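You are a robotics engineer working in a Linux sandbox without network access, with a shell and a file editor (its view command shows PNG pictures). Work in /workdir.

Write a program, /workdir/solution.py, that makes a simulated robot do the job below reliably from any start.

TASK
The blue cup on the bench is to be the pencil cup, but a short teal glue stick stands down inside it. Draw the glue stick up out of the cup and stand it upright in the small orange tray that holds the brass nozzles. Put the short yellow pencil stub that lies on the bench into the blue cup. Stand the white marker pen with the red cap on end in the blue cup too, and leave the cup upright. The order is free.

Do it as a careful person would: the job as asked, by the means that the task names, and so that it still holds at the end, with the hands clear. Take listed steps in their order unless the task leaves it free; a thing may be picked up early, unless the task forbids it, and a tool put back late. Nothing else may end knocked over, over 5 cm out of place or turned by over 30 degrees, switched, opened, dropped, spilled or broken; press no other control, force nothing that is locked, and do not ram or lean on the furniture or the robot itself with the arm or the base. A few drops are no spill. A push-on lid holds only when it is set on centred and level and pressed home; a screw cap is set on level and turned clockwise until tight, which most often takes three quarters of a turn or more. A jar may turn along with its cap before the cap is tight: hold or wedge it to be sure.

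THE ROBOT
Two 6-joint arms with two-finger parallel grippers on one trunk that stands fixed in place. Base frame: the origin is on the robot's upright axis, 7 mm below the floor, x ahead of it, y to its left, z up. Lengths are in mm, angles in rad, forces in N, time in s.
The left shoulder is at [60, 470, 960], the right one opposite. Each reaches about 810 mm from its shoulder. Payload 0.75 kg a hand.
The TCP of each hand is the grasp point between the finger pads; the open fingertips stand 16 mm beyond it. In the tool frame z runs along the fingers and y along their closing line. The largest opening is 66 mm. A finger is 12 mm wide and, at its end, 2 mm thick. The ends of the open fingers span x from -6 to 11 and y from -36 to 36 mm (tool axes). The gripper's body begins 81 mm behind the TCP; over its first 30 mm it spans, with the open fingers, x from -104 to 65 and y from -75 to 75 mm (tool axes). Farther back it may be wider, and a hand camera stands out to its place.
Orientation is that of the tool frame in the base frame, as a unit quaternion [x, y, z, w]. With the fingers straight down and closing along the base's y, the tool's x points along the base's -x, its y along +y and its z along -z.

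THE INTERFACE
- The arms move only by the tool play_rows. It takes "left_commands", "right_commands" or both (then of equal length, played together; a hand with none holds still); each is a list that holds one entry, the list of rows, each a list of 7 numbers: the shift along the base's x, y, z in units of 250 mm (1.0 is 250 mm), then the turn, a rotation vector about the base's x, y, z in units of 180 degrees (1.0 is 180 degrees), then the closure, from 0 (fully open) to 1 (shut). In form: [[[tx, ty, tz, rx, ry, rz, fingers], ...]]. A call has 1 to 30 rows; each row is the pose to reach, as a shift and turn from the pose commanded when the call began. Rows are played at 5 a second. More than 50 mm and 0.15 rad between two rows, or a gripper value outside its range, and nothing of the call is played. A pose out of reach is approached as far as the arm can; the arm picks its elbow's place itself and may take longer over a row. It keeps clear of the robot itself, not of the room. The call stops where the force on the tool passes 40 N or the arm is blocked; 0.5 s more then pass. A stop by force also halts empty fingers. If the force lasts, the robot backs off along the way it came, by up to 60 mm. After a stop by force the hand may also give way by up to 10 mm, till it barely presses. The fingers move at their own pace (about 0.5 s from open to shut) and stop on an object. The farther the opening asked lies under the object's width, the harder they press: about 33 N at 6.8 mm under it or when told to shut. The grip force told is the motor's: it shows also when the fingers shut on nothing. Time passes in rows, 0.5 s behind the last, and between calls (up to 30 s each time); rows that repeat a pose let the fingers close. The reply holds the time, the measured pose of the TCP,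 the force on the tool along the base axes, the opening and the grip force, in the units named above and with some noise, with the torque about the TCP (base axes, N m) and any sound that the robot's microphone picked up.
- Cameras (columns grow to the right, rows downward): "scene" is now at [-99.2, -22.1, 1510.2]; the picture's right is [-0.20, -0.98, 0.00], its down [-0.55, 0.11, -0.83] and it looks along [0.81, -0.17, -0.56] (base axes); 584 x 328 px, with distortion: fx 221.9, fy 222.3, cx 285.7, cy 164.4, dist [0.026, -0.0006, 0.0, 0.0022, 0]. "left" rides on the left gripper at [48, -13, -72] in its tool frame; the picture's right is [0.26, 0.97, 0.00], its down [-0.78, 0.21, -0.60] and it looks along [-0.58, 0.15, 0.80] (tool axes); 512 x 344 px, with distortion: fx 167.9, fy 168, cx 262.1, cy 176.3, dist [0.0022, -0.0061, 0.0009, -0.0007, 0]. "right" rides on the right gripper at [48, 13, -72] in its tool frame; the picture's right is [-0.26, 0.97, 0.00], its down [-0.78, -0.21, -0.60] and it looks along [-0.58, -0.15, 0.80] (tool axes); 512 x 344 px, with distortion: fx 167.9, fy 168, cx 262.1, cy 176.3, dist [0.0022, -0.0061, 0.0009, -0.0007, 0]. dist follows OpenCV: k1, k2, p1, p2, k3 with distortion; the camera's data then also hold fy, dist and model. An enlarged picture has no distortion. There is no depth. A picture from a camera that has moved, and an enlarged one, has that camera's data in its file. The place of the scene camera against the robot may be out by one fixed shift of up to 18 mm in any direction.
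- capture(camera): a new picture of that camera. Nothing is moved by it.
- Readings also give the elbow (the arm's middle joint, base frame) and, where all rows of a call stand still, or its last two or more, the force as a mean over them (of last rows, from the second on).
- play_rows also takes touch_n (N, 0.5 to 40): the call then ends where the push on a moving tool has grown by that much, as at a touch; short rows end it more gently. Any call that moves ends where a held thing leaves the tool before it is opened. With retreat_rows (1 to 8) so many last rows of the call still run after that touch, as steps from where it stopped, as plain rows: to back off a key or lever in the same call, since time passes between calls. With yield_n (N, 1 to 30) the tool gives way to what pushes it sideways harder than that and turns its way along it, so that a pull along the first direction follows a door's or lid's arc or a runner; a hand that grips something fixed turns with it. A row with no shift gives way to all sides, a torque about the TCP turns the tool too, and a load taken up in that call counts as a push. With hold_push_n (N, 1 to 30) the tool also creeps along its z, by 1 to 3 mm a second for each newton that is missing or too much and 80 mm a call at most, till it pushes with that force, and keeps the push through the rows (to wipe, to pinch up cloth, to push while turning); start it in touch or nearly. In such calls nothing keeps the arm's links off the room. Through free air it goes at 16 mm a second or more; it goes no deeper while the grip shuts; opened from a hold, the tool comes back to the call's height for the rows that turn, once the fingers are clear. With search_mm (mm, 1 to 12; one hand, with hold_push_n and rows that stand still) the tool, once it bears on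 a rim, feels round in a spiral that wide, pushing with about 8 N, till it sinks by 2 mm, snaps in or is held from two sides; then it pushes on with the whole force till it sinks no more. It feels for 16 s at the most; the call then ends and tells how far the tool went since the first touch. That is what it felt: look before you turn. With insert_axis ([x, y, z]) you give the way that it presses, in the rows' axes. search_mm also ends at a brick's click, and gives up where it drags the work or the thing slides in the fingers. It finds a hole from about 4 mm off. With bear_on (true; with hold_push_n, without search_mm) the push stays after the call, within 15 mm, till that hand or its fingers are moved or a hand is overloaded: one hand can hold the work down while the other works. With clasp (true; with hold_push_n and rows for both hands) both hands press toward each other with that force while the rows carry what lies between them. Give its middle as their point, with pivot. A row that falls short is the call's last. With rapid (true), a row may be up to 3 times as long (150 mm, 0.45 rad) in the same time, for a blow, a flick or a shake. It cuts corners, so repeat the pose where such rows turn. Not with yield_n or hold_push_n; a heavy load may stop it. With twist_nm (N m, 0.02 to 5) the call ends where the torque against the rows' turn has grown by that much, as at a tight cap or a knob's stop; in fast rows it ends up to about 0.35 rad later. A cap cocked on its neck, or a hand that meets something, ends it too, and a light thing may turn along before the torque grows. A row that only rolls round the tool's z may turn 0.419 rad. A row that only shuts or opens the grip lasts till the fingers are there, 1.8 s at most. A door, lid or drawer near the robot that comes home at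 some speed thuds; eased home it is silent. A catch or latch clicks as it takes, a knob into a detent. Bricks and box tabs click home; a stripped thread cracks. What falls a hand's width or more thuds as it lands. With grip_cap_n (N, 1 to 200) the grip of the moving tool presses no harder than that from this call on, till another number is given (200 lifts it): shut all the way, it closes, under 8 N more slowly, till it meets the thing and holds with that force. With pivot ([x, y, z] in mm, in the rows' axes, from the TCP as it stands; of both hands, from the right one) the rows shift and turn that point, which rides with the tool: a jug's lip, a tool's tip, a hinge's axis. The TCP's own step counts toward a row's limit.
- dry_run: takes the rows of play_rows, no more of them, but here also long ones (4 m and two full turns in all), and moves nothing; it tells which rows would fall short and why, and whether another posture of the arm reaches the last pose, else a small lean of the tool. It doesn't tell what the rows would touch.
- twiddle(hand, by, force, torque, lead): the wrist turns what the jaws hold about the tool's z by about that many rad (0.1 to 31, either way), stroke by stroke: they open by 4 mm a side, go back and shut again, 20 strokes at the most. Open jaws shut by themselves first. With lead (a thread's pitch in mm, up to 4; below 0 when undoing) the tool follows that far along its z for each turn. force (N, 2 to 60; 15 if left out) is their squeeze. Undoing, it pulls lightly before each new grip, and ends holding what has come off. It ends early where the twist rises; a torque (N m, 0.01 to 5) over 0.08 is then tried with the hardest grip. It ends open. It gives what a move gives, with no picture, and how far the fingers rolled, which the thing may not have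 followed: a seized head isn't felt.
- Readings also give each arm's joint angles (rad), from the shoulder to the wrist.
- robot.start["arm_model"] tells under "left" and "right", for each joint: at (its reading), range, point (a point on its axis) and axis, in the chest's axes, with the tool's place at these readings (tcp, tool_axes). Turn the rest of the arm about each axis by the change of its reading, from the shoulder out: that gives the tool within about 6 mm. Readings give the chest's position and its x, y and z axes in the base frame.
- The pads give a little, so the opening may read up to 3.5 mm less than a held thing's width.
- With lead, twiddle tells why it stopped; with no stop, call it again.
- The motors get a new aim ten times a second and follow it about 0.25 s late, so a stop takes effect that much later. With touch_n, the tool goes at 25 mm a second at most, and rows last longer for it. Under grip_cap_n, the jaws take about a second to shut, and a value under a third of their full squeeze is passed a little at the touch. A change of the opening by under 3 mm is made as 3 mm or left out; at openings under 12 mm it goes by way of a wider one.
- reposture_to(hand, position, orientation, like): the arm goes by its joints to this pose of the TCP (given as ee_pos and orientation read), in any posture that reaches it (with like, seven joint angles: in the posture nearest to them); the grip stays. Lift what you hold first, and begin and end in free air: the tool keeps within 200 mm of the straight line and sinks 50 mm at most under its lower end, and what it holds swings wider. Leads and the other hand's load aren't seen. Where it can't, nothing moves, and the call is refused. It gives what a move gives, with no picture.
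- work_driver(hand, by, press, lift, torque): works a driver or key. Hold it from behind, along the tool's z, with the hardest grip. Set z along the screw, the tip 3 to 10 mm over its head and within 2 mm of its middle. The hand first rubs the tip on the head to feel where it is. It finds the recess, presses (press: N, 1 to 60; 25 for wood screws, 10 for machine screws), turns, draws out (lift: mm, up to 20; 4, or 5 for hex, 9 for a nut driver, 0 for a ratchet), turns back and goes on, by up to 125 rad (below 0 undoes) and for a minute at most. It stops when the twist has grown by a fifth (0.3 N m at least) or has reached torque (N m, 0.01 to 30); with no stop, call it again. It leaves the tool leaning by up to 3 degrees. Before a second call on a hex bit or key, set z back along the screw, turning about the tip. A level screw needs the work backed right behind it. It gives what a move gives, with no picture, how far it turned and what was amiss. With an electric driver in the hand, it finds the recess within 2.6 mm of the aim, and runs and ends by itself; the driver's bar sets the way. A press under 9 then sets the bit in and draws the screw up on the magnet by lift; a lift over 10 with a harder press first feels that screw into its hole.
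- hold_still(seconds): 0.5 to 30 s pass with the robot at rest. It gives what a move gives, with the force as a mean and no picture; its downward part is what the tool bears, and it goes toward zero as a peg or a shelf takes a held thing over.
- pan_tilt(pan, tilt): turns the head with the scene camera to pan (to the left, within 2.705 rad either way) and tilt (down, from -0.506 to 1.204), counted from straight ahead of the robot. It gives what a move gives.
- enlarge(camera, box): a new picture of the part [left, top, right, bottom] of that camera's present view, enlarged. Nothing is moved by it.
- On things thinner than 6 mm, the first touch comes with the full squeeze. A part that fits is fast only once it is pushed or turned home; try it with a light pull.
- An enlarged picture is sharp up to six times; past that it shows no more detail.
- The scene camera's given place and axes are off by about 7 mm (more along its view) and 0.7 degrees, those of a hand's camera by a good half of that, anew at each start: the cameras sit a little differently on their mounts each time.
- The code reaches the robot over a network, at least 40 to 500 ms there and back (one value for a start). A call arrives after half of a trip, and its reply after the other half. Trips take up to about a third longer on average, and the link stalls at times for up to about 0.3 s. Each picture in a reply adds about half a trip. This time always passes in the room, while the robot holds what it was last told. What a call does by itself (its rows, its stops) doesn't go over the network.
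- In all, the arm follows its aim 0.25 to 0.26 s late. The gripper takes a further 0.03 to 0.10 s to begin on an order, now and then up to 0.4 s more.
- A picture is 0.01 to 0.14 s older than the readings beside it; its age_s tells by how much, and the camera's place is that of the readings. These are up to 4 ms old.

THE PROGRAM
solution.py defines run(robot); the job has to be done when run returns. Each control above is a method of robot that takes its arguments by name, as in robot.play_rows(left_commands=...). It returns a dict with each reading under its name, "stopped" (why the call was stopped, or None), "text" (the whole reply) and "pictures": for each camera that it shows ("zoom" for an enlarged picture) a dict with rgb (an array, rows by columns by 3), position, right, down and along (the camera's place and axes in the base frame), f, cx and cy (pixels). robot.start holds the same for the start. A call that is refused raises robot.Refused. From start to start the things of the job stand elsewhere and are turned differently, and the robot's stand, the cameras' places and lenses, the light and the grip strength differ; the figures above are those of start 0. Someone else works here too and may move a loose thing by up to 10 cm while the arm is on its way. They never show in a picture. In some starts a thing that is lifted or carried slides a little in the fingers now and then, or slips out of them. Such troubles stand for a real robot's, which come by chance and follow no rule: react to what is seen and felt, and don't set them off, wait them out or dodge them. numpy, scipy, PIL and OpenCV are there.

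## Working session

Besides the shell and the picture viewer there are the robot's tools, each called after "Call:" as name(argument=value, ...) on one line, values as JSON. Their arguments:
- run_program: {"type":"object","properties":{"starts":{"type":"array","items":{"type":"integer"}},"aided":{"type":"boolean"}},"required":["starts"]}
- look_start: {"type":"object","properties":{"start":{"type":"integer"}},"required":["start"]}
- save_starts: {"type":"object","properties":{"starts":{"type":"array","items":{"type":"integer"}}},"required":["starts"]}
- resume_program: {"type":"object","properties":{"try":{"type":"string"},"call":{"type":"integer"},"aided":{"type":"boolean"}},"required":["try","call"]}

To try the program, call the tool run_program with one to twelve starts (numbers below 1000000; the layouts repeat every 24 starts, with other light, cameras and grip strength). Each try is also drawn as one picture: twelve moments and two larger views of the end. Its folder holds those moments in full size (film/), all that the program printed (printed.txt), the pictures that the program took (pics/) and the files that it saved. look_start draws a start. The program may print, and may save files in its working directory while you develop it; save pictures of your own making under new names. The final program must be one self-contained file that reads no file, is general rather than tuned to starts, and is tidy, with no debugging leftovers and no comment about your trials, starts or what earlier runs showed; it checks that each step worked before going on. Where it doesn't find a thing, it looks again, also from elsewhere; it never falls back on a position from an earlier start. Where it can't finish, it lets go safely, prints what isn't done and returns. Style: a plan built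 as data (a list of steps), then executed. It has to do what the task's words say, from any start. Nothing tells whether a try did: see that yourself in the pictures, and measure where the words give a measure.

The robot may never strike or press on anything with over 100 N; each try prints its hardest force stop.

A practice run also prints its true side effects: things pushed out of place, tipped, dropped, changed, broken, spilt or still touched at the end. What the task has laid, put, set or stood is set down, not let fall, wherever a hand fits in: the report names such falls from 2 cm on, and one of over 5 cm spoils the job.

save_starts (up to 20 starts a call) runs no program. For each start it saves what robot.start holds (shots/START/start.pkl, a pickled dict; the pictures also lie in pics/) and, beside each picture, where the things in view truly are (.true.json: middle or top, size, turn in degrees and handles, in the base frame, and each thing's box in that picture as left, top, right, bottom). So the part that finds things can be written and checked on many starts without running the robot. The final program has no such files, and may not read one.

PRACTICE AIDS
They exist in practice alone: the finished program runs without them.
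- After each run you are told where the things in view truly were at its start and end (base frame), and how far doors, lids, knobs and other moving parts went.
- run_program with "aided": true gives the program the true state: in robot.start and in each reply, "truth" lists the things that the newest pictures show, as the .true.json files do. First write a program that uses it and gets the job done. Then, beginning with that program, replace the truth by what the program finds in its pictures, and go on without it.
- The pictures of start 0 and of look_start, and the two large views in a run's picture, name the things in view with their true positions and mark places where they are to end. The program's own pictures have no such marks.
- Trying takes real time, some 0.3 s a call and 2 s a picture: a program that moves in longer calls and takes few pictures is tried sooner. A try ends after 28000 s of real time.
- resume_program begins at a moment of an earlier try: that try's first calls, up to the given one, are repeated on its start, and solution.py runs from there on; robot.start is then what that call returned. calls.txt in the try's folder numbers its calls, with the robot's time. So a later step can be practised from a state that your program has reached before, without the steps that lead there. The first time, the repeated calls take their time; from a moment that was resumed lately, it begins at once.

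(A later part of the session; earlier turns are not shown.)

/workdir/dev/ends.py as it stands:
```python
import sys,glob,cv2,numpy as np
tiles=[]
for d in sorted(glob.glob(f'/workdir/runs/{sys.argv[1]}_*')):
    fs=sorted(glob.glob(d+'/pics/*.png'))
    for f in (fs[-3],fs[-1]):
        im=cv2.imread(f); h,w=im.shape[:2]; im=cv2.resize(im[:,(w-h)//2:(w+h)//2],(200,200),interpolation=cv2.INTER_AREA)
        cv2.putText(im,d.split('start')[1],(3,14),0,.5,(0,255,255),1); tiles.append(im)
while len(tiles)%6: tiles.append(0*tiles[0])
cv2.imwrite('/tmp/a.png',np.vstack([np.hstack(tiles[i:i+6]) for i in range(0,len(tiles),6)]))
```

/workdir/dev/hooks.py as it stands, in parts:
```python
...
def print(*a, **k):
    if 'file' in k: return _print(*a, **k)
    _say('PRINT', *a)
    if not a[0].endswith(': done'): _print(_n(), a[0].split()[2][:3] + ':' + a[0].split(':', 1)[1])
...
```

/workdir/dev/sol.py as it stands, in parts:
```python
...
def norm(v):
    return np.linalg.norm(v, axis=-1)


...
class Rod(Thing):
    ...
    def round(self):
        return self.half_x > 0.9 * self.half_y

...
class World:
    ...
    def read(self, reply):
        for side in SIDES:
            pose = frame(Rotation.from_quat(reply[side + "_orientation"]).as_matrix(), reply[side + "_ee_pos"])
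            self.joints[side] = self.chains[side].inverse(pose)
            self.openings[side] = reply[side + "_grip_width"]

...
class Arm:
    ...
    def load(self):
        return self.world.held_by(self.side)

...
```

View /tmp/a.png

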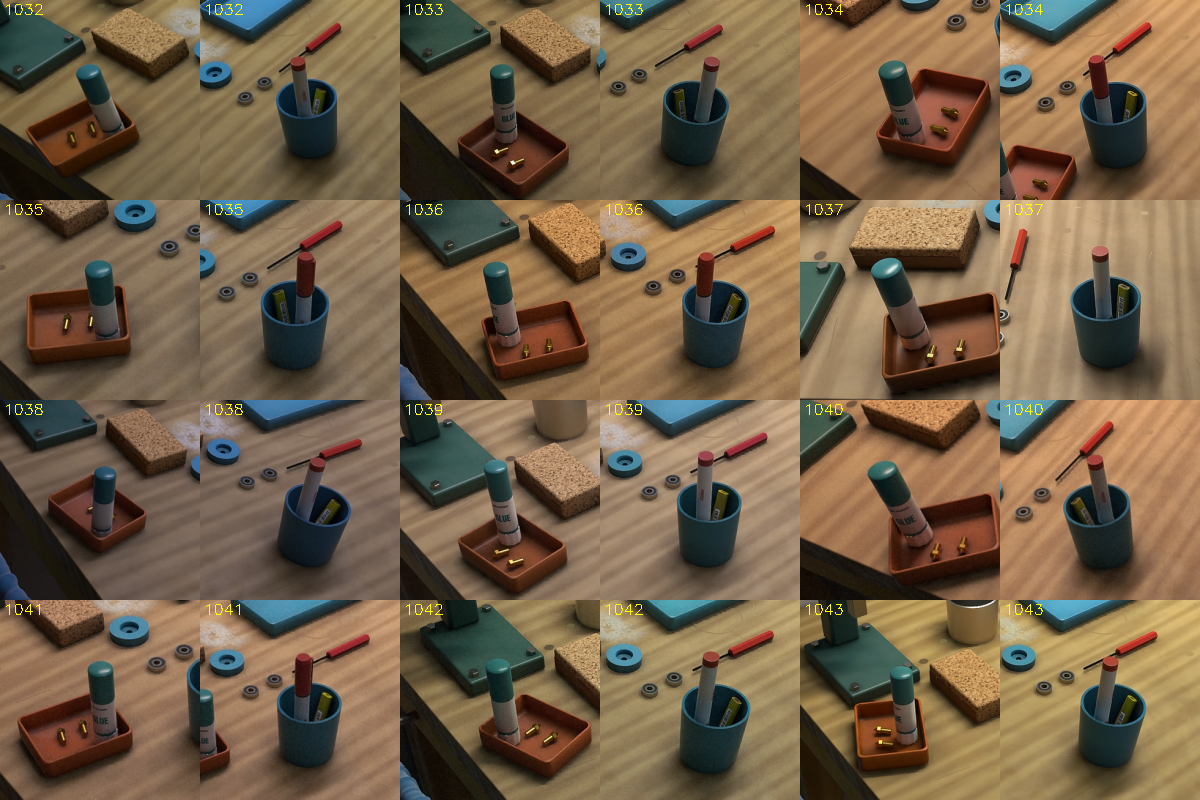

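Call:
run_program(starts=[1044,1045,1046,1047,1048,1049,1050,1051,1052,1053,1054,1055])

```text
start 1044: the program ran to its end; ended at 260 s after 178 calls; force stops 0; side effects: none; picture: runs/031_start1044/film.png
truly, at the start (base frame, mm): glue stick middle [532.0, 23.0, 926.0], turned -134.0 degrees; screw tray top [491.0, 115.0, 872.0], turned -133.0 degrees; carpenter pencil middle [426.0, 30.0, 872.0], turned 110.0 degrees; printed cup middle [532.0, 23.0, 906.0], turned -134.0 degrees; marker pen middle [621.0, -118.0, 878.0], turned -139.0 degrees; screw tray middle [491.0, 115.0, 881.0], turned -133.0 degrees; ball bearing middle [630.0, 109.0, 872.0], turned -134.0 degrees
truly, at the end (base frame, mm): glue stick middle [484.0, 84.0, 921.0], turned -87.0 degrees; screw tray top [491.0, 115.0, 872.0], turned -133.0 degrees; carpenter pencil middle [549.0, 12.0, 908.0], turned -121.0 degrees; printed cup middle [533.0, 23.0, 906.0], turned -134.0 degrees; marker pen middle [517.0, 27.0, 945.0], turned -37.0 degrees
truly, parts that move: press ram slides from 0 (shut) to 62 (open) mm: -0 at the start, -0 to -0 on the way, -0 at the end; press lever turns from 0 (shut) to 110 (open) degrees: -0 at the start, -0 to -0 on the way, -0 at the end
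stand the marker pen in the cup: the marker pen is not where it was
stand the glue stick in the tray: done
put the pencil stub into the cup: done
stand the marker pen in the cup: done

start 1045: the program ran to its end; ended at 220 s after 160 calls; force stops 0; side effects: none; picture: runs/031_start1045/film.png
truly, at the start (base frame, mm): glue stick middle [554.0, 6.0, 926.0], turned -94.0 degrees; screw tray top [382.0, 106.0, 871.0], turned 78.0 degrees; carpenter pencil middle [482.0, -8.0, 871.0], turned 15.0 degrees; printed cup middle [554.0, 6.0, 906.0], turned -94.0 degrees; marker pen middle [629.0, -119.0, 877.0], turned 33.0 degrees; screw tray middle [382.0, 106.0, 881.0], turned 78.0 degrees; brass nozzle middle [387.0, 93.0, 876.0], turned 68.0 degrees; brass nozzle middle [392.0, 117.0, 876.0], turned 68.0 degrees; press ram middle [465.0, 414.0, 1031.0], slid to -0.0 (shut 0.0, open 62.0); ball bearing middle [574.0, 135.0, 872.0], turned -94.0 degrees; sanding block middle [546.0, 287.0, 883.0], turned -94.0 degrees; printed wheel middle [589.0, 204.0, 874.0], turned -94.0 degrees; press lever middle [505.0, 454.0, 1128.0], turned to -0.0 degrees (shut 0.0, open 110.0); ball bearing middle [614.0, 132.0, 872.0], turned -94.0 degrees; cleaning cloth middle [294.0, 278.0, 734.0], its own corners [[297.0, 390.0, 655.0], [281.0, 163.0, 662.0], [294.0, 171.0, 663.0], [304.0, 397.0, 670.0]], 9% lying open
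truly, at the end (base frame, mm): glue stick middle [363.0, 84.0, 921.0], turned -29.0 degrees; screw tray top [382.0, 106.0, 871.0], turned 78.0 degrees; carpenter pencil middle [569.0, 23.0, 908.0], turned 134.0 degrees; printed cup middle [554.0, 6.0, 906.0], turned -94.0 degrees; marker pen middle [532.0, -8.0, 944.0], turned 30.0 degrees; press ram middle [465.0, 414.0, 1031.0], slid to -0.0 (shut 0.0, open 62.0); press lever middle [505.0, 454.0, 1128.0], turned to -0.0 degrees (shut 0.0, open 110.0); sanding block middle [546.0, 287.0, 883.0], turned -94.0 degrees; steel cup middle [635.0, 401.0, 898.0], turned -94.0 degrees; brass nozzle middle [392.0, 117.0, 876.0], turned 68.0 degrees; cleaning cloth middle [294.0, 278.0, 734.0], its own corners [[297.0, 390.0, 655.0], [281.0, 163.0, 662.0], [294.0, 171.0, 663.0], [304.0, 397.0, 670.0]], 9% lying open; lid middle [704.0, 516.0, 1032.0], turned -4.0 degrees; screw tray middle [382.0, 106.0, 881.0], turned 78.0 degrees
truly, parts that move: press ram slides from 0 (shut) to 62 (open) mm: -0 at the start, -0 to -0 on the way, -0 at the end; press lever turns from 0 (shut) to 110 (open) degrees: -0 at the start, -0 to -0 on the way, -0 at the end
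stand the glue stick in the tray: done
put the pencil stub into the cup: done
stand the marker pen in the cup: done

start 1046: the program ran to its end; ended at 233 s after 173 calls; force stops 0; side effects: none; picture: runs/031_start1046/film.png
truly, at the start (base frame, mm): glue stick middle [528.0, 44.0, 916.0], turned -130.0 degrees; screw tray top [497.0, 256.0, 862.0], turned 134.0 degrees; carpenter pencil middle [318.0, 101.0, 862.0], turned 174.0 degrees; printed cup middle [528.0, 44.0, 896.0], turned -130.0 degrees; marker pen middle [628.0, -130.0, 868.0], turned 137.0 degrees; screw tray middle [497.0, 256.0, 871.0], turned 134.0 degrees; brass nozzle middle [494.0, 270.0, 867.0], turned 124.0 degrees
truly, at the end (base frame, mm): glue stick middle [505.0, 224.0, 911.0], turned -148.0 degrees; screw tray top [497.0, 256.0, 862.0], turned 134.0 degrees; carpenter pencil middle [544.0, 31.0, 898.0], turned 50.0 degrees; printed cup middle [529.0, 44.0, 896.0], turned -130.0 degrees; marker pen middle [522.0, 56.0, 935.0], turned 132.0 degrees; brass nozzle middle [494.0, 270.0, 867.0], turned 124.0 degrees; screw tray middle [497.0, 256.0, 871.0], turned 134.0 degrees; brass nozzle middle [511.0, 252.0, 867.0], turned 124.0 degrees; press ram middle [693.0, 428.0, 1021.0], slid to -0.0 (shut 0.0, open 62.0)
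truly, parts that move: press ram slides from 0 (shut) to 62 (open) mm: -0 at the start, -0 to -0 on the way, -0 at the end; press lever turns from 0 (shut) to 110 (open) degrees: -0 at the start, -0 to -0 on the way, -0 at the end
stand the marker pen in the cup: the marker pen is not where it was
stand the glue stick in the tray: done
put the pencil stub into the cup: done
stand the marker pen in the cup: done

start 1047: the program ran to its end; ended at 250 s after 175 calls; force stops 0; side effects: none; picture: runs/031_start1047/film.png
truly, at the start (base frame, mm): glue stick middle [526.0, -39.0, 924.0], turned -137.0 degrees; screw tray top [452.0, 63.0, 870.0], turned 40.0 degrees; carpenter pencil middle [389.0, 5.0, 870.0], turned 67.0 degrees; printed cup middle [526.0, -39.0, 904.0], turned -137.0 degrees; marker pen middle [578.0, -291.0, 876.0], turned 98.0 degrees; brass nozzle middle [447.0, 50.0, 875.0], turned 30.0 degrees; screw tray middle [452.0, 63.0, 879.0], turned 40.0 degrees; brass nozzle middle [466.0, 66.0, 875.0], turned 30.0 degrees; ball bearing middle [627.0, 43.0, 870.0], turned -137.0 degrees
truly, at the end (base frame, mm): glue stick middle [424.0, 63.0, 919.0], turned -112.0 degrees; screw tray top [452.0, 64.0, 870.0], turned 40.0 degrees; carpenter pencil middle [542.0, -24.0, 906.0], turned -47.0 degrees; printed cup middle [527.0, -38.0, 904.0], turned -137.0 degrees; marker pen middle [521.0, -51.0, 943.0], turned 40.0 degrees
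truly, parts that move: press ram slides from 0 (shut) to 62 (open) mm: -0 at the start, -0 to -0 on the way, -0 at the end
put the pencil stub into the cup: the pencil stub is not where it was
stand the glue stick in the tray: done
put the pencil stub into the cup: done
stand the marker pen in the cup: done

start 1048: the program ran to its end; ended at 269 s after 158 calls; force stops 0; side effects: none; picture: runs/031_start1048/film.png
truly, at the start (base frame, mm): glue stick middle [511.0, -27.0, 926.0], turned -139.0 degrees; screw tray top [591.0, 225.0, 872.0], turned 38.0 degrees; carpenter pencil middle [350.0, 92.0, 872.0], turned -57.0 degrees; printed cup middle [511.0, -27.0, 906.0], turned -139.0 degrees; marker pen middle [622.0, -249.0, 878.0], turned -24.0 degrees; screw tray middle [591.0, 225.0, 881.0], turned 38.0 degrees; ball bearing middle [616.0, 50.0, 872.0], turned -139.0 degrees
truly, at the end (base frame, mm): glue stick middle [559.0, 221.0, 921.0], turned -101.0 degrees; screw tray top [591.0, 225.0, 872.0], turned 38.0 degrees; carpenter pencil middle [529.0, -12.0, 908.0], turned 130.0 degrees; printed cup middle [513.0, -25.0, 906.0], turned -138.0 degrees; marker pen middle [504.0, -29.0, 945.0], turned 2.0 degrees
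truly, parts that move: press ram slides from 0 (shut) to 62 (open) mm: -0 at the start, -0 to -0 on the way, -0 at the end; press lever turns from 0 (shut) to 110 (open) degrees: -0 at the start, -0 to -0 on the way, -0 at the end
stand the glue stick in the tray: done
put the pencil stub into the cup: done
stand the marker pen in the cup: done

start 1049: the program ran to its end; ended at 237 s after 167 calls; force stops 0; side effects: none; picture: runs/031_start1049/film.png
truly, at the start (base frame, mm): glue stick middle [546.0, 5.0, 923.0], turned -130.0 degrees; screw tray top [527.0, 203.0, 868.0], turned 128.0 degrees; carpenter pencil middle [365.0, 86.0, 869.0], turned -19.0 degrees; printed cup middle [546.0, 5.0, 903.0], turned -130.0 degrees; marker pen middle [550.0, -96.0, 874.0], turned -45.0 degrees; screw tray middle [527.0, 203.0, 878.0], turned 128.0 degrees; ball bearing middle [638.0, 97.0, 869.0], turned -130.0 degrees
truly, at the end (base frame, mm): glue stick middle [530.0, 172.0, 918.0], turned -172.0 degrees; screw tray top [527.0, 202.0, 868.0], turned 128.0 degrees; carpenter pencil middle [563.0, -9.0, 905.0], turned -130.0 degrees; printed cup middle [547.0, 4.0, 903.0], turned -131.0 degrees; marker pen middle [538.0, 10.0, 942.0], turned -16.0 degrees; brass nozzle middle [525.0, 217.0, 873.0], turned 118.0 degrees; screw tray middle [527.0, 202.0, 878.0], turned 128.0 degrees; brass nozzle middle [541.0, 197.0, 873.0], turned 118.0 degrees
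truly, parts that move: press ram slides from 0 (shut) to 62 (open) mm: -0 at the start, -0 to -0 on the way, -0 at the end; press lever turns from 0 (shut) to 110 (open) degrees: -0 at the start, -0 to -0 on the way, -0 at the end
stand the glue stick in the tray: done
put the pencil stub into the cup: done
stand the marker pen in the cup: done

start 1050: the program ran to its end; ended at 258 s after 160 calls; force stops 0; side effects: none; picture: runs/031_start1050/film.png
truly, at the start (base frame, mm): glue stick middle [536.0, 2.0, 922.0], turned -139.0 degrees; screw tray top [554.0, 243.0, 868.0], turned -104.0 degrees; carpenter pencil middle [336.0, 55.0, 868.0], turned -116.0 degrees; printed cup middle [536.0, 2.0, 903.0], turned -139.0 degrees; marker pen middle [476.0, -113.0, 874.0], turned 172.0 degrees; screw tray middle [554.0, 243.0, 877.0], turned -104.0 degrees; ball bearing middle [640.0, 81.0, 868.0], turned -139.0 degrees
truly, at the end (base frame, mm): glue stick middle [579.0, 263.0, 917.0], turned -150.0 degrees; screw tray top [554.0, 243.0, 868.0], turned -104.0 degrees; carpenter pencil middle [552.0, -10.0, 905.0], turned 47.0 degrees; printed cup middle [536.0, 2.0, 903.0], turned -139.0 degrees; marker pen middle [532.0, 10.0, 942.0], turned 8.0 degrees; screw tray middle [554.0, 243.0, 877.0], turned -104.0 degrees
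truly, parts that move: press ram slides from 0 (shut) to 62 (open) mm: -0 at the start, -0 to -0 on the way, -0 at the end; press lever turns from 0 (shut) to 110 (open) degrees: -0 at the start, -0 to -0 on the way, -0 at the end
stand the glue stick in the tray: done
put the pencil stub into the cup: done
stand the marker pen in the cup: done

start 1051: the program ran to its end; ended at 303 s after 176 calls; force stops 0; side effects: none; picture: runs/031_start1051/film.png
truly, at the start (base frame, mm): glue stick middle [526.0, -22.0, 916.0], turned -139.0 degrees; screw tray top [558.0, 219.0, 862.0], turned 63.0 degrees; carpenter pencil middle [433.0, 130.0, 862.0], turned 127.0 degrees; printed cup middle [526.0, -22.0, 896.0], turned -139.0 degrees; marker pen middle [536.0, -159.0, 868.0], turned 38.0 degrees; screw tray middle [558.0, 219.0, 871.0], turned 63.0 degrees
truly, at the end (base frame, mm): glue stick middle [530.0, 203.0, 911.0], turned 145.0 degrees; screw tray top [558.0, 219.0, 862.0], turned 63.0 degrees; carpenter pencil middle [543.0, -9.0, 898.0], turned -52.0 degrees; printed cup middle [528.0, -21.0, 896.0], turned -139.0 degrees; marker pen middle [516.0, -29.0, 935.0], turned 28.0 degrees
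truly, parts that move: press ram slides from 0 (shut) to 62 (open) mm: -0 at the start, -0 to -0 on the way, -0 at the end; press lever turns from 0 (shut) to 110 (open) degrees: -0 at the start, -0 to -0 on the way, -0 at the end
put the pencil stub into the cup: the pencil stub is not where it was
stand the glue stick in the tray: done
put the pencil stub into the cup: done
stand the marker pen in the cup: done

start 1052: the program ran to its end; ended at 279 s after 174 calls; force stops 1, the hardest at 55 N; side effects: none; picture: runs/031_start1052/film.png
truly, at the start (base frame, mm): glue stick middle [374.0, -382.0, 923.0], turned 178.0 degrees; screw tray top [475.0, -262.0, 869.0], turned 164.0 degrees; carpenter pencil middle [322.0, -207.0, 869.0], turned 21.0 degrees; printed cup middle [374.0, -382.0, 903.0], turned 178.0 degrees; marker pen middle [310.0, -494.0, 875.0], turned 144.0 degrees; ball bearing middle [504.0, -396.0, 869.0], turned 178.0 degrees; ball bearing middle [503.0, -436.0, 869.0], turned 178.0 degrees; screw tray middle [475.0, -262.0, 878.0], turned 164.0 degrees; brass nozzle middle [465.0, -251.0, 874.0], turned 154.0 degrees; hex driver middle [498.0, -536.0, 872.0], turned 178.0 degrees; printed wheel middle [574.0, -408.0, 872.0], turned 178.0 degrees; sanding block middle [655.0, -361.0, 881.0], turned 178.0 degrees
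truly, at the end (base frame, mm): glue stick middle [498.0, -285.0, 918.0], turned -179.0 degrees; screw tray top [475.0, -262.0, 869.0], turned 164.0 degrees; carpenter pencil middle [385.0, -367.0, 905.0], turned -40.0 degrees; printed cup middle [375.0, -382.0, 903.0], turned 178.0 degrees; marker pen middle [370.0, -393.0, 942.0], turned 122.0 degrees; ball bearing middle [503.0, -436.0, 869.0], turned 178.0 degrees; ball bearing middle [504.0, -396.0, 869.0], turned 178.0 degrees; hex driver middle [498.0, -536.0, 872.0], turned 178.0 degrees; screw tray middle [475.0, -262.0, 878.0], turned 164.0 degrees; brass nozzle middle [465.0, -251.0, 874.0], turned 154.0 degrees; brass nozzle middle [489.0, -258.0, 874.0], turned 154.0 degrees; printed wheel middle [574.0, -408.0, 872.0], turned 178.0 degrees
truly, parts that move: press ram slides from 0 (shut) to 62 (open) mm: -0 at the start, -0 to -0 on the way, -0 at the end; press lever turns from 0 (shut) to 110 (open) degrees: -0 at the start, -0 to -0 on the way, -0 at the end
put the pencil stub into the cup: the pencil stub is not where it was
stand the glue stick in the tray: done
put the pencil stub into the cup: done
stand the marker pen in the cup: done

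start 1053: the program ran to its end; ended at 234 s after 159 calls; force stops 0; side effects: none; picture: runs/031_start1053/film.png
truly, at the start (base frame, mm): glue stick middle [506.0, -25.0, 918.0], turned -132.0 degrees; screw tray top [540.0, 243.0, 864.0], turned -160.0 degrees; carpenter pencil middle [443.0, 26.0, 864.0], turned -60.0 degrees; printed cup middle [506.0, -25.0, 898.0], turned -132.0 degrees; marker pen middle [617.0, -131.0, 870.0], turned 36.0 degrees; screw tray middle [540.0, 243.0, 873.0], turned -160.0 degrees; ball bearing middle [601.0, 64.0, 864.0], turned -132.0 degrees
truly, at the end (base frame, mm): glue stick middle [572.0, 236.0, 913.0], turned -147.0 degrees; screw tray top [540.0, 243.0, 864.0], turned -160.0 degrees; carpenter pencil middle [522.0, -13.0, 900.0], turned 130.0 degrees; printed cup middle [507.0, -25.0, 898.0], turned -133.0 degrees; marker pen middle [496.0, -30.0, 937.0], turned 106.0 degrees; screw tray middle [540.0, 243.0, 873.0], turned -160.0 degrees; press ram middle [686.0, 351.0, 1023.0], slid to -0.0 (shut 0.0, open 62.0)
truly, parts that move: press ram slides from 0 (shut) to 62 (open) mm: -0 at the start, -0 to -0 on the way, -0 at the end; press lever turns from 0 (shut) to 110 (open) degrees: -0 at the start, -0 to -0 on the way, -0 at the end
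stand the glue stick in the tray: done
put the pencil stub into the cup: done
stand the marker pen in the cup: done

start 1054: the program ran to its end; ended at 259 s after 188 calls; force stops 0; side effects: none; picture: runs/031_start1054/film.png
truly, at the start (base frame, mm): glue stick middle [533.0, -13.0, 911.0], turned -136.0 degrees; screw tray top [570.0, 253.0, 857.0], turned -61.0 degrees; carpenter pencil middle [439.0, 42.0, 857.0], turned -1.0 degrees; printed cup middle [533.0, -13.0, 891.0], turned -136.0 degrees; marker pen middle [527.0, -161.0, 863.0], turned -48.0 degrees; screw tray middle [570.0, 253.0, 866.0], turned -61.0 degrees; ball bearing middle [633.0, 70.0, 857.0], turned -136.0 degrees; ball bearing middle [661.0, 42.0, 857.0], turned -136.0 degrees
truly, at the end (base frame, mm): glue stick middle [573.0, 288.0, 906.0], turned -84.0 degrees; screw tray top [570.0, 253.0, 857.0], turned -61.0 degrees; carpenter pencil middle [545.0, -29.0, 892.0], turned -138.0 degrees; printed cup middle [535.0, -16.0, 891.0], turned -139.0 degrees; marker pen middle [527.0, -4.0, 930.0], turned -20.0 degrees; screw tray middle [570.0, 253.0, 866.0], turned -61.0 degrees; brass nozzle middle [570.0, 238.0, 862.0], turned -71.0 degrees
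truly, parts that move: press ram slides from 0 (shut) to 62 (open) mm: -0 at the start, -0 to -0 on the way, -0 at the end; press lever turns from 0 (shut) to 110 (open) degrees: -0 at the start, -0 to -0 on the way, -0 at the end
put the pencil stub into the cup: the pencil stub is not where it was
put the pencil stub into the cup: the pencil stub is not where it was
stand the glue stick in the tray: done
put the pencil stub into the cup: done
stand the marker pen in the cup: done

start 1055: the program ran to its end; ended at 217 s after 160 calls; force stops 0; side effects: none; picture: runs/031_start1055/film.png
truly, at the start (base frame, mm): glue stick middle [518.0, 40.0, 917.0], turned -129.0 degrees; screw tray top [494.0, 220.0, 862.0], turned -151.0 degrees; carpenter pencil middle [434.0, -11.0, 862.0], turned -37.0 degrees; printed cup middle [518.0, 40.0, 897.0], turned -129.0 degrees; marker pen middle [496.0, -96.0, 868.0], turned 169.0 degrees; screw tray middle [494.0, 220.0, 872.0], turned -151.0 degrees; ball bearing middle [607.0, 135.0, 863.0], turned -129.0 degrees; ball bearing middle [639.0, 110.0, 863.0], turned -129.0 degrees; printed wheel middle [659.0, 184.0, 865.0], turned -129.0 degrees
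truly, at the end (base frame, mm): glue stick middle [525.0, 219.0, 912.0], turned -101.0 degrees; screw tray top [494.0, 220.0, 862.0], turned -151.0 degrees; carpenter pencil middle [529.0, 62.0, 899.0], turned 155.0 degrees; printed cup middle [519.0, 40.0, 897.0], turned -128.0 degrees; marker pen middle [516.0, 33.0, 936.0], turned 65.0 degrees; brass nozzle middle [480.0, 220.0, 867.0], turned -161.0 degrees; brass nozzle middle [502.0, 232.0, 867.0], turned -161.0 degrees; screw tray middle [494.0, 220.0, 872.0], turned -151.0 degrees; press ram middle [675.0, 427.0, 1022.0], slid to -0.0 (shut 0.0, open 62.0)
truly, parts that move: press ram slides from 0 (shut) to 62 (open) mm: -0 at the start, -0 to -0 on the way, -0 at the end; press lever turns from 0 (shut) to 110 (open) degrees: -0 at the start, -0 to -0 on the way, -0 at the end
stand the glue stick in the tray: done
put the pencil stub into the cup: done
stand the marker pen in the cup: done
```

```bash
cd /workdir; python3 dev/ends.py 031; cp /tmp/a.png /tmp/b.png; grep -v "s play_rows$\|s enlarge$\|s capture$" runs/031_start1052/calls.txt | cut -c1-250; for s in 1044 1046 1047 1051 1052 1054; do echo $s $(ls runs/031_start$s/pics | grep png | sed 's/_zoom.png//;s/.png//;s/_left/L/;s/_right/R/;s/_scene/S/' | tail -n +30 | tr '\n' ' '); done; awk '{printf "%s:%s%s ", $1,$2,substr($4,1,1)}' runs/031_start1052/calls.txt
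```

```text
1044 047 050 051 061 062L 065 066 069 070 086 087 088 089 095 096L 098 099 102 103 115 116L 118 119 123 124 137 138 139 140 145 146R 148 149 156 157 158 159 164 165R 167 168 170 171 183 184R 186 187 191 192 204 205 206 207 208 209
1046 044 047 048 055 056L 059 060 063 064 076 077 078 080 084 085L 087 088 091 092 106 107L 109 110 114 115 126 127 128 129 134 135R 137 138 145 146 147 148 153 154R 156 157 159 160 172 173R 175 176 180 181 196 197 198 199 200 201
1047 044 047 048 058 059R 062 063 066 067 080 081 082 083 089 090R 092 093 100 101 102 103 109 110R 112 113 115 116 129 130R 132 133 137 138 149 150 151 152 156 157R 160 161 163 164 174 175R 179 180 183 184 198 199 200 201 202 203
1051 046 048 049 059 060L 063 064 067 069 084 085 086 087 093 094R 096 097 104 105 106 107 113 114R 117 118 120 121 135 136R 139 140 143 144 155 156 157 158 163 164R 166 168 170 171 182 183R 186 187 190 191 204 205 206 207 208 209
1052 043 046 047 055 056R 059 060 064 065 077 078 079 080 086 087R 090 091 093 094 101 102 103 104 109 111R 113 114 116 118 130 131R 133 134 138 139 149 150 152 153 158 159R 161 162 164 165 178 179R 181 182 186 187 201 202 203 204 205 206
1054 045 047 048 057 058L 061 062 065 066 080 081 083 084 089 090L 092 093 096 097 104 105 106 107 113 114L 119 120 125 126L 128 129 131 132 146 147L 149 150 153 155 167 168 169 170 174 175R 178 179 181 182 192 193R 196 197 200 201 214 215 216 217 218 219
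1:2.0p 2:4.5p 3:6.1p 4:6.5c 5:8.5p 6:8.9c 7:10.9p 8:11.3c 9:13.6p 10:14.1c 11:16.1p 12:16.5c 13:18.4p 14:18.9c 15:20.1c 16:20.9e 17:21.8e 18:22.4c 19:23.1e 20:23.9e 21:24.6e 22:25.6e 23:26.4c 24:27.2e 25:27.9e 26:28.7e 27:29.6e 28:30.4e 29:31.3e 30:32.1e 31:32.9e 32:35.0p 33:38.4p 34:38.8e 35:39.6c 36:42.4p 37:42.8e 38:43.5e 39:45.8p 40:46.3e 41:47.0e 42:49.1p 43:50.8p 44:52.6p 45:56.6p 46:60.0p 47:60.5e 48:61.2c 49:64.1p 50:64.6e 51:65.3e 52:67.2p 53:69.1p 54:69.6e 55:70.3e 56:72.3p 57:74.2p 58:75.8p 59:77.5p 60:79.1p 61:81.4p 62:84.6p 63:89.2p 64:89.6e 65:90.4e 66:91.1e 67:91.9e 68:95.2p 69:100.4p 70:102.0p 71:102.4e 72:103.1c 73:106.0p 74:106.4e 75:107.1e 76:109.5p 77:110.0e 78:110.6e 79:114.1p 80:117.0p 81:122.2p 82:123.8p 83:124.2e 84:125.5e 85:126.2e 86:127.0e 87:129.5p 88:134.7p 89:136.1p 90:136.5e 91:137.2c 92:140.1p 93:140.5e 94:141.2e 95:143.6p 96:144.1e 97:144.8e 98:146.6p 99:148.4p 100:149.9p 101:151.9p 102:153.8p 103:155.4p 104:157.1p 105:159.3p 106:164.4p 107:164.9e 108:165.7c 109:168.8p 110:169.2e 111:170.0e 112:171.9p 113:175.2p 114:175.7e 115:176.5e 116:178.4p 117:180.6p 118:182.5p 119:184.1p 120:185.8p 121:188.2p 122:191.1p 123:194.9p 124:195.3e 125:196.1e 126:196.9e 127:197.7e 128:200.0p 129:205.2p 130:207.3p 131:207.8e 132:208.5c 133:211.4p 134:211.9e 135:212.6e 136:215.0p 137:215.5e 138:216.3e 139:218.3p 140:220.0p 141:221.6p 142:223.2p 143:225.3p 144:226.8p 145:228.0p 146:229.9p 147:232.1p 148:236.6p 149:237.0e 150:237.9c 151:241.4p 152:241.9e 153:242.7e 154:244.7p 155:248.0p 156:248.4e 157:249.3e 158:251.3p 159:253.4p 160:255.2p 161:257.2p 162:258.7p 163:260.5p 164:262.3p 165:264.9p 166:267.8p 167:273.0p 168:274.7p 169:275.1e 170:275.9e 171:276.7e 172:277.5e 173:278.2e 174:279.0e 
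```

View /tmp/b.png

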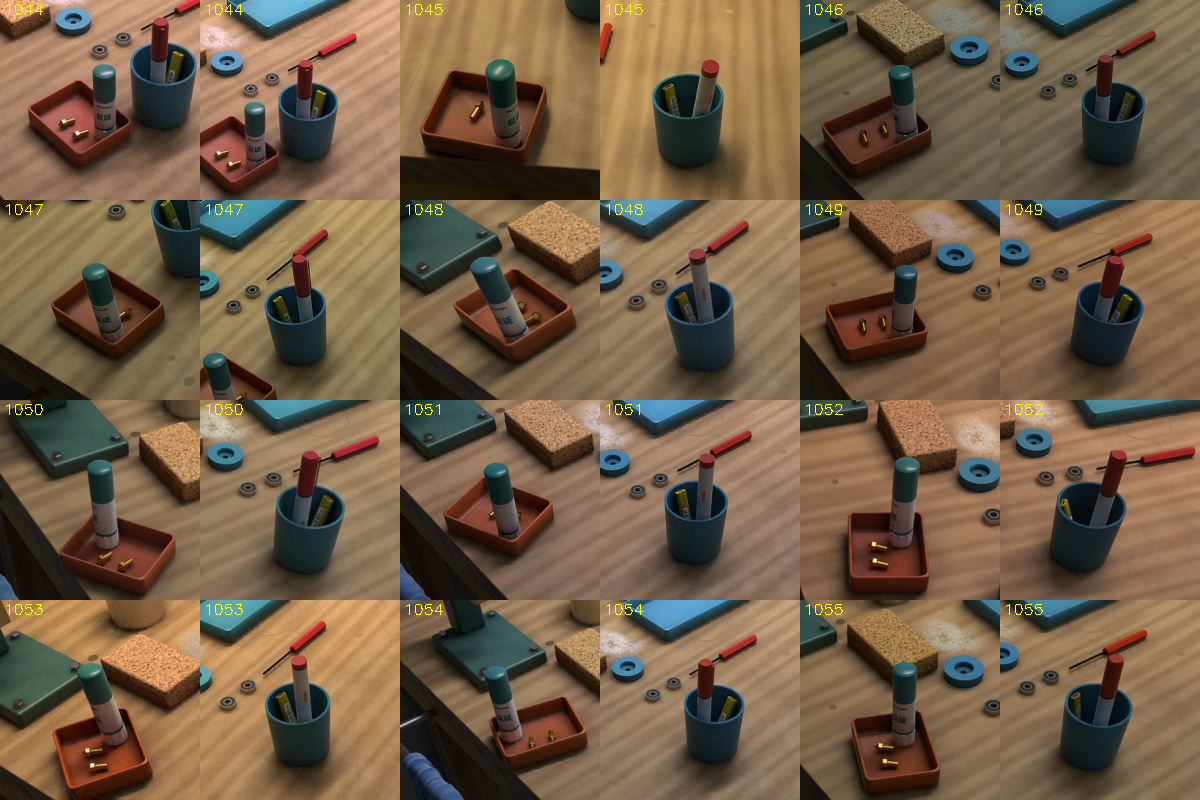

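View /workdir/runs/031_start1052/film.png

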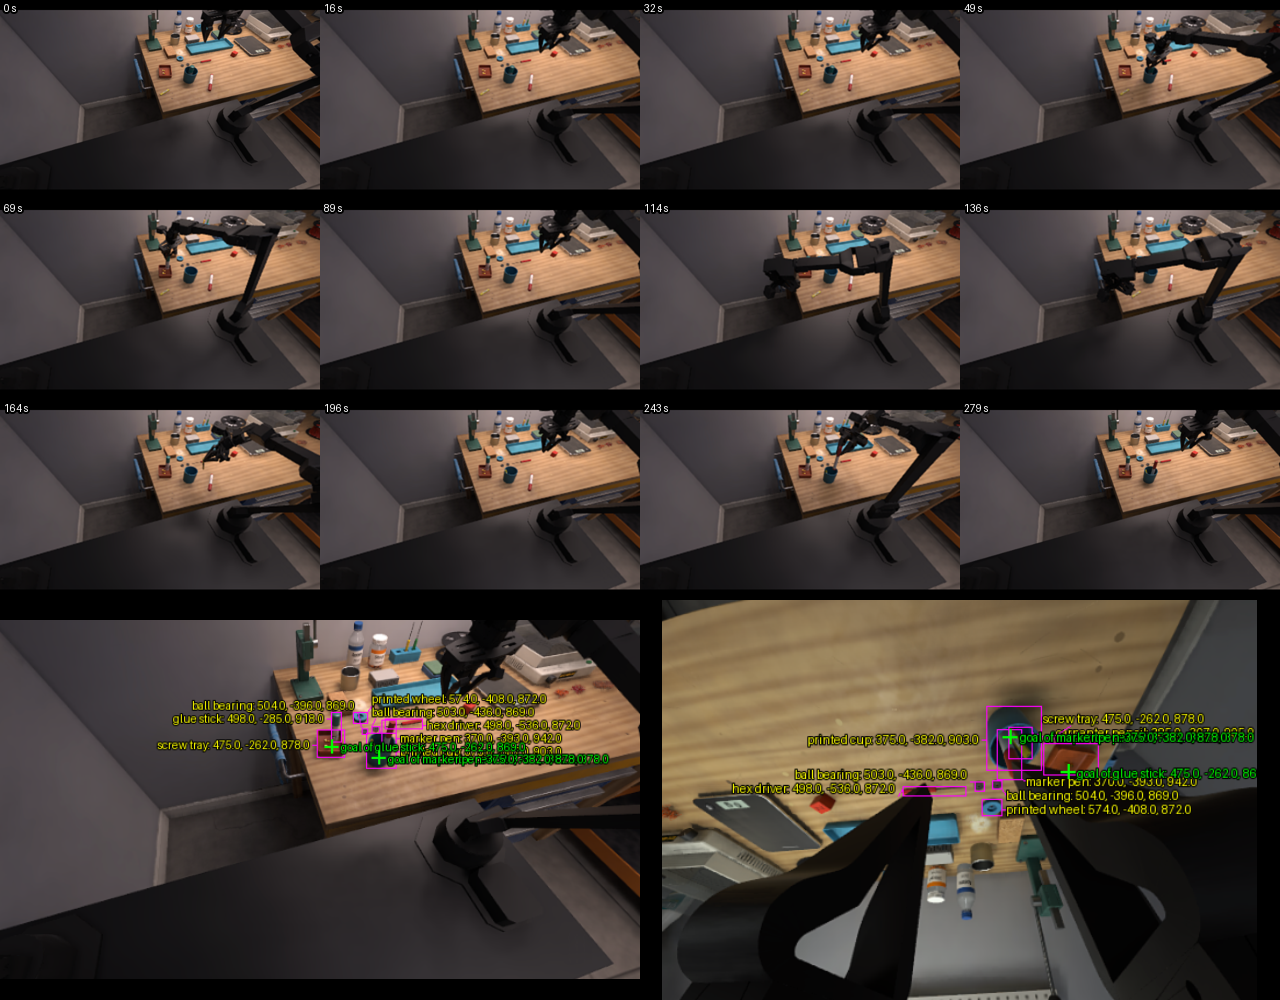

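```bash
cd /workdir && python3 - <<'E'
import cv2,glob,numpy as np
t=[]
for s,ns in ((1044,(140,145,148,157)),(1046,(129,134,137,146)),(1047,(83,89,92,101)),(1051,(87,93,96,105)),(1052,(80,90,93,102)),(1054,(84,92,96,105)),(1054,(107,113,114,120))):
  for n in ns:
    f=glob.glob(f'runs/031_start{s}/pics/{n:03d}_*.png')[0]; im=cv2.resize(cv2.imread(f),(280,160),interpolation=cv2.INTER_AREA)
    cv2.putText(im,f'{s} {n}',(3,14),0,.5,(0,255,255),1); t.append(im)
cv2.imwrite('/tmp/a.png',np.vstack([np.hstack(t[i:i+4]) for i in range(0,len(t),4)]))
E
cat > solution.py <<'E'
def run(robot):
    s = robot.start
    print(s.get("stopped"), s.get("right_ee_pos"), s.get("right_force"), s.get("right_grip_width"), s.get("right_joint angles"))
E
```

```text
(no output)
```

Call:
resume_program(try="031_start1052", call=145)

```text
start 1052: the program ran to its end; ended at 228 s after 0 calls; force stops 1, the hardest at 55 N; side effects: none; picture: runs/032_start1052/film.png
truly, at the start (base frame, mm): glue stick middle [374.0, -382.0, 923.0], turned 178.0 degrees; screw tray top [475.0, -262.0, 869.0], turned 164.0 degrees; carpenter pencil middle [322.0, -207.0, 869.0], turned 21.0 degrees; printed cup middle [374.0, -382.0, 903.0], turned 178.0 degrees; marker pen middle [310.0, -494.0, 875.0], turned 144.0 degrees; ball bearing middle [504.0, -396.0, 869.0], turned 178.0 degrees; ball bearing middle [503.0, -436.0, 869.0], turned 178.0 degrees; screw tray middle [475.0, -262.0, 878.0], turned 164.0 degrees; brass nozzle middle [465.0, -251.0, 874.0], turned 154.0 degrees; hex driver middle [498.0, -536.0, 872.0], turned 178.0 degrees; printed wheel middle [574.0, -408.0, 872.0], turned 178.0 degrees; sanding block middle [655.0, -361.0, 881.0], turned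 178.0 degrees
truly, at the end (base frame, mm): glue stick middle [498.0, -285.0, 918.0], turned -179.0 degrees; screw tray top [475.0, -262.0, 869.0], turned 164.0 degrees; printed cup middle [374.0, -382.0, 903.0], turned 178.0 degrees; marker pen middle [310.0, -495.0, 875.0], turned 144.0 degrees; ball bearing middle [503.0, -436.0, 869.0], turned 178.0 degrees; hex driver middle [498.0, -536.0, 872.0], turned 178.0 degrees; ball bearing middle [504.0, -396.0, 869.0], turned 178.0 degrees; screw tray middle [475.0, -262.0, 878.0], turned 164.0 degrees; printed wheel middle [574.0, -408.0, 872.0], turned 178.0 degrees; test cube middle [497.0, -786.0, 881.0], turned -162.0 degrees; sanding block middle [655.0, -361.0, 881.0], turned 178.0 degrees; parts tray middle [636.0, -670.0, 878.0], turned -92.0 degrees
truly, parts that move: press ram slides from 0 (shut) to 62 (open) mm: -0 at the start, -0 to -0 on the way, -0 at the end; press lever turns from 0 (shut) to 110 (open) degrees: -0 at the start, -0 to -0 on the way, -0 at the end
stopped in row 1 (right hand): the force on the tool passed its limit at 55 N (the readings are from after the stop); the commanded pose is now the measured one [285.2, -482.4, 883.0] [-4.6, -5.1, 0.8] 21.6 [0.459, -0.375, 0.0, 2.759, -0.962, 0.745, -1.258]
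```

```bash
cd /workdir && cp solution.py /tmp/probe.py && cp /tmp/final_v2.py solution.py
```

```text
(no output)
```

View /tmp/a.png

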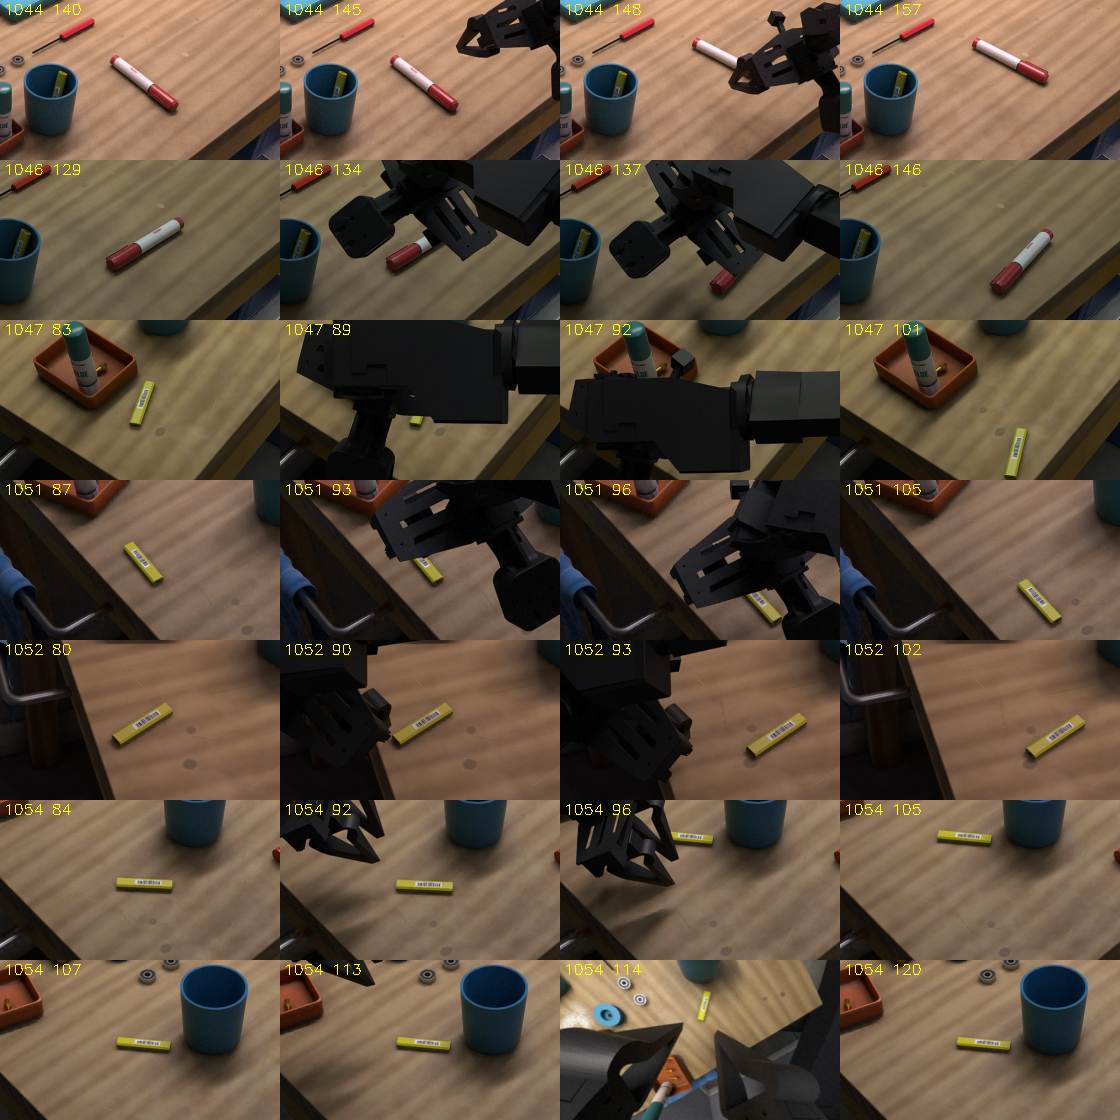

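```bash
cd /workdir && cat > solution.py <<'E'
from scipy.spatial.transform import Rotation
def run(robot):
    s = robot.start
    print(s.get("stopped"), s.get("right_ee_pos"), s.get("right_force"), s.get("right_torque"), s.get("right_grip_width"), s.get("right_joint angles"), Rotation.from_quat(s["right_orientation"]).as_matrix().round(2).tolist())
E
grep -h STOP runs/0[12]*/dbg.txt | sed 's/^[^ ]* //; s/row [0-9]*//; s/(.* hand)//' | cut -c1-90 | sort | uniq -c | sort -rn | head; grep -l "force on the tool" runs/0[12]*/dbg.txt
python3 - <<'E'
import glob,pickle,numpy as np,re,os
from scipy.spatial.transform import Rotation
rows=[]
for d in sorted(glob.glob('runs/02[346]_*')):
    L=pickle.load(open(d+'/log.pkl','rb'))
    for m in re.finditer(r'\[(\d+)\] grip (\w+) 0 -> ([\d.]+)',open(d+'/dbg.txt').read()):
        n,s,w=int(m[1]),m[2],float(m[3])
        if w>21: continue
        a,b=L[n-1][2],L[n][2]; R=Rotation.from_quat(a[s+'_orientation']).as_matrix()
        rows.append((round(np.linalg.norm(b[s+'_force'])),round(np.linalg.norm(a[s+'_force'])),a[s+'_force'][2],b[s+'_force'][2],round(R[2,1],2),a[s+'_joint angles'][3],w,d[-3:]))
rows.sort(reverse=True)
for r in rows[:8]: print(*r)
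print(np.percentile([r[0] for r in rows],[50,90]),np.percentile([r[2] for r in rows],[10,50,90]))
E
```

```text
     13 STOP stopped in  : the held thing left the tool; the commanded pose is now the
      8 STOP stopped in  : the held thing left the tool; the commanded pose is now the 
      6 STOP stopped in  : the force on the tool passed its limit at 40 N (the reading
      3 STOP stopped in  : the held thing left the tool; the commanded pose is now th
      2 STOP stopped in  : the force on the tool passed its limit at 40 N (the readings are from a
      1 STOP stopped in  : the held thing left the tool; the commanded pose is now the measured on
      1 STOP stopped in  : the force on the tool passed its limit at 54 N (the readings
      1 STOP stopped in  : the force on the tool passed its limit at 46 N (the reading
      1 STOP stopped in  : the force on the tool passed its limit at 45 N (the reading
      1 STOP stopped in  : the force on the tool passed its limit at 42 N (the reading
runs/012_start0/dbg.txt
runs/013_start9/dbg.txt
runs/014_start14/dbg.txt
runs/016_start23/dbg.txt
runs/024_start116/dbg.txt
runs/025_start116/dbg.txt
runs/026_start140/dbg.txt
31 33 -0.6 -1.0 0.01 0.92 11.9 173
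31 17 1.4 1.3 -0.68 0.763 15.0 197
29 17 0.3 1.3 -0.14 0.922 19.3 111
24 20 1.1 0.7 0.03 1.223 18.8 105
24 4 3.2 8.7 -0.51 0.817 15.6 125
23 14 1.3 6.2 -0.01 0.812 11.8 115
22 22 0.5 2.3 0.03 1.229 19.0 105
21 23 0.3 0.0 -0.01 1.236 15.6 133
[12. 21.] [0.3  3.95 9.42]
```

Call:
resume_program(try="031_start1052", call=144)

```text
start 1052: the program ran to its end; ended at 227 s after 0 calls; force stops 0; side effects: none; picture: runs/033_start1052/film.png
truly, at the start (base frame, mm): glue stick middle [374.0, -382.0, 923.0], turned 178.0 degrees; screw tray top [475.0, -262.0, 869.0], turned 164.0 degrees; carpenter pencil middle [322.0, -207.0, 869.0], turned 21.0 degrees; printed cup middle [374.0, -382.0, 903.0], turned 178.0 degrees; marker pen middle [310.0, -494.0, 875.0], turned 144.0 degrees; ball bearing middle [504.0, -396.0, 869.0], turned 178.0 degrees; ball bearing middle [503.0, -436.0, 869.0], turned 178.0 degrees; screw tray middle [475.0, -262.0, 878.0], turned 164.0 degrees; brass nozzle middle [465.0, -251.0, 874.0], turned 154.0 degrees; hex driver middle [498.0, -536.0, 872.0], turned 178.0 degrees; printed wheel middle [574.0, -408.0, 872.0], turned 178.0 degrees; sanding block middle [655.0, -361.0, 881.0], turned 178.0 degrees
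truly, at the end (base frame, mm): glue stick middle [498.0, -285.0, 918.0], turned -179.0 degrees; screw tray top [475.0, -262.0, 869.0], turned 164.0 degrees; printed cup middle [374.0, -382.0, 903.0], turned 178.0 degrees; marker pen middle [310.0, -494.0, 875.0], turned 144.0 degrees; ball bearing middle [503.0, -436.0, 869.0], turned 178.0 degrees; ball bearing middle [504.0, -396.0, 869.0], turned 178.0 degrees; hex driver middle [498.0, -536.0, 872.0], turned 178.0 degrees; screw tray middle [475.0, -262.0, 878.0], turned 164.0 degrees; printed wheel middle [574.0, -408.0, 872.0], turned 178.0 degrees; test cube middle [497.0, -786.0, 881.0], turned -162.0 degrees; sanding block middle [655.0, -361.0, 881.0], turned 178.0 degrees; parts tray middle [636.0, -670.0, 878.0], turned -92.0 degrees
truly, parts that move: press ram slides from 0 (shut) to 62 (open) mm: -0 at the start, -0 to -0 on the way, -0 at the end; press lever turns from 0 (shut) to 110 (open) degrees: -0 at the start, -0 to -0 on the way, -0 at the end
None [285.8, -481.5, 882.7] [-11.3, 7.1, 21.1] [-0.24, 0.27, -0.23] 30.4 [0.456, -0.374, 0.0, 2.758, -0.958, 0.737, -1.265] [[0.62, -0.64, 0.45], [-0.51, -0.77, -0.39], [0.6, 0.01, -0.8]]
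```

```bash
cd /workdir && cp /tmp/final_v2.py solution.py
```

```text
(no output)
```

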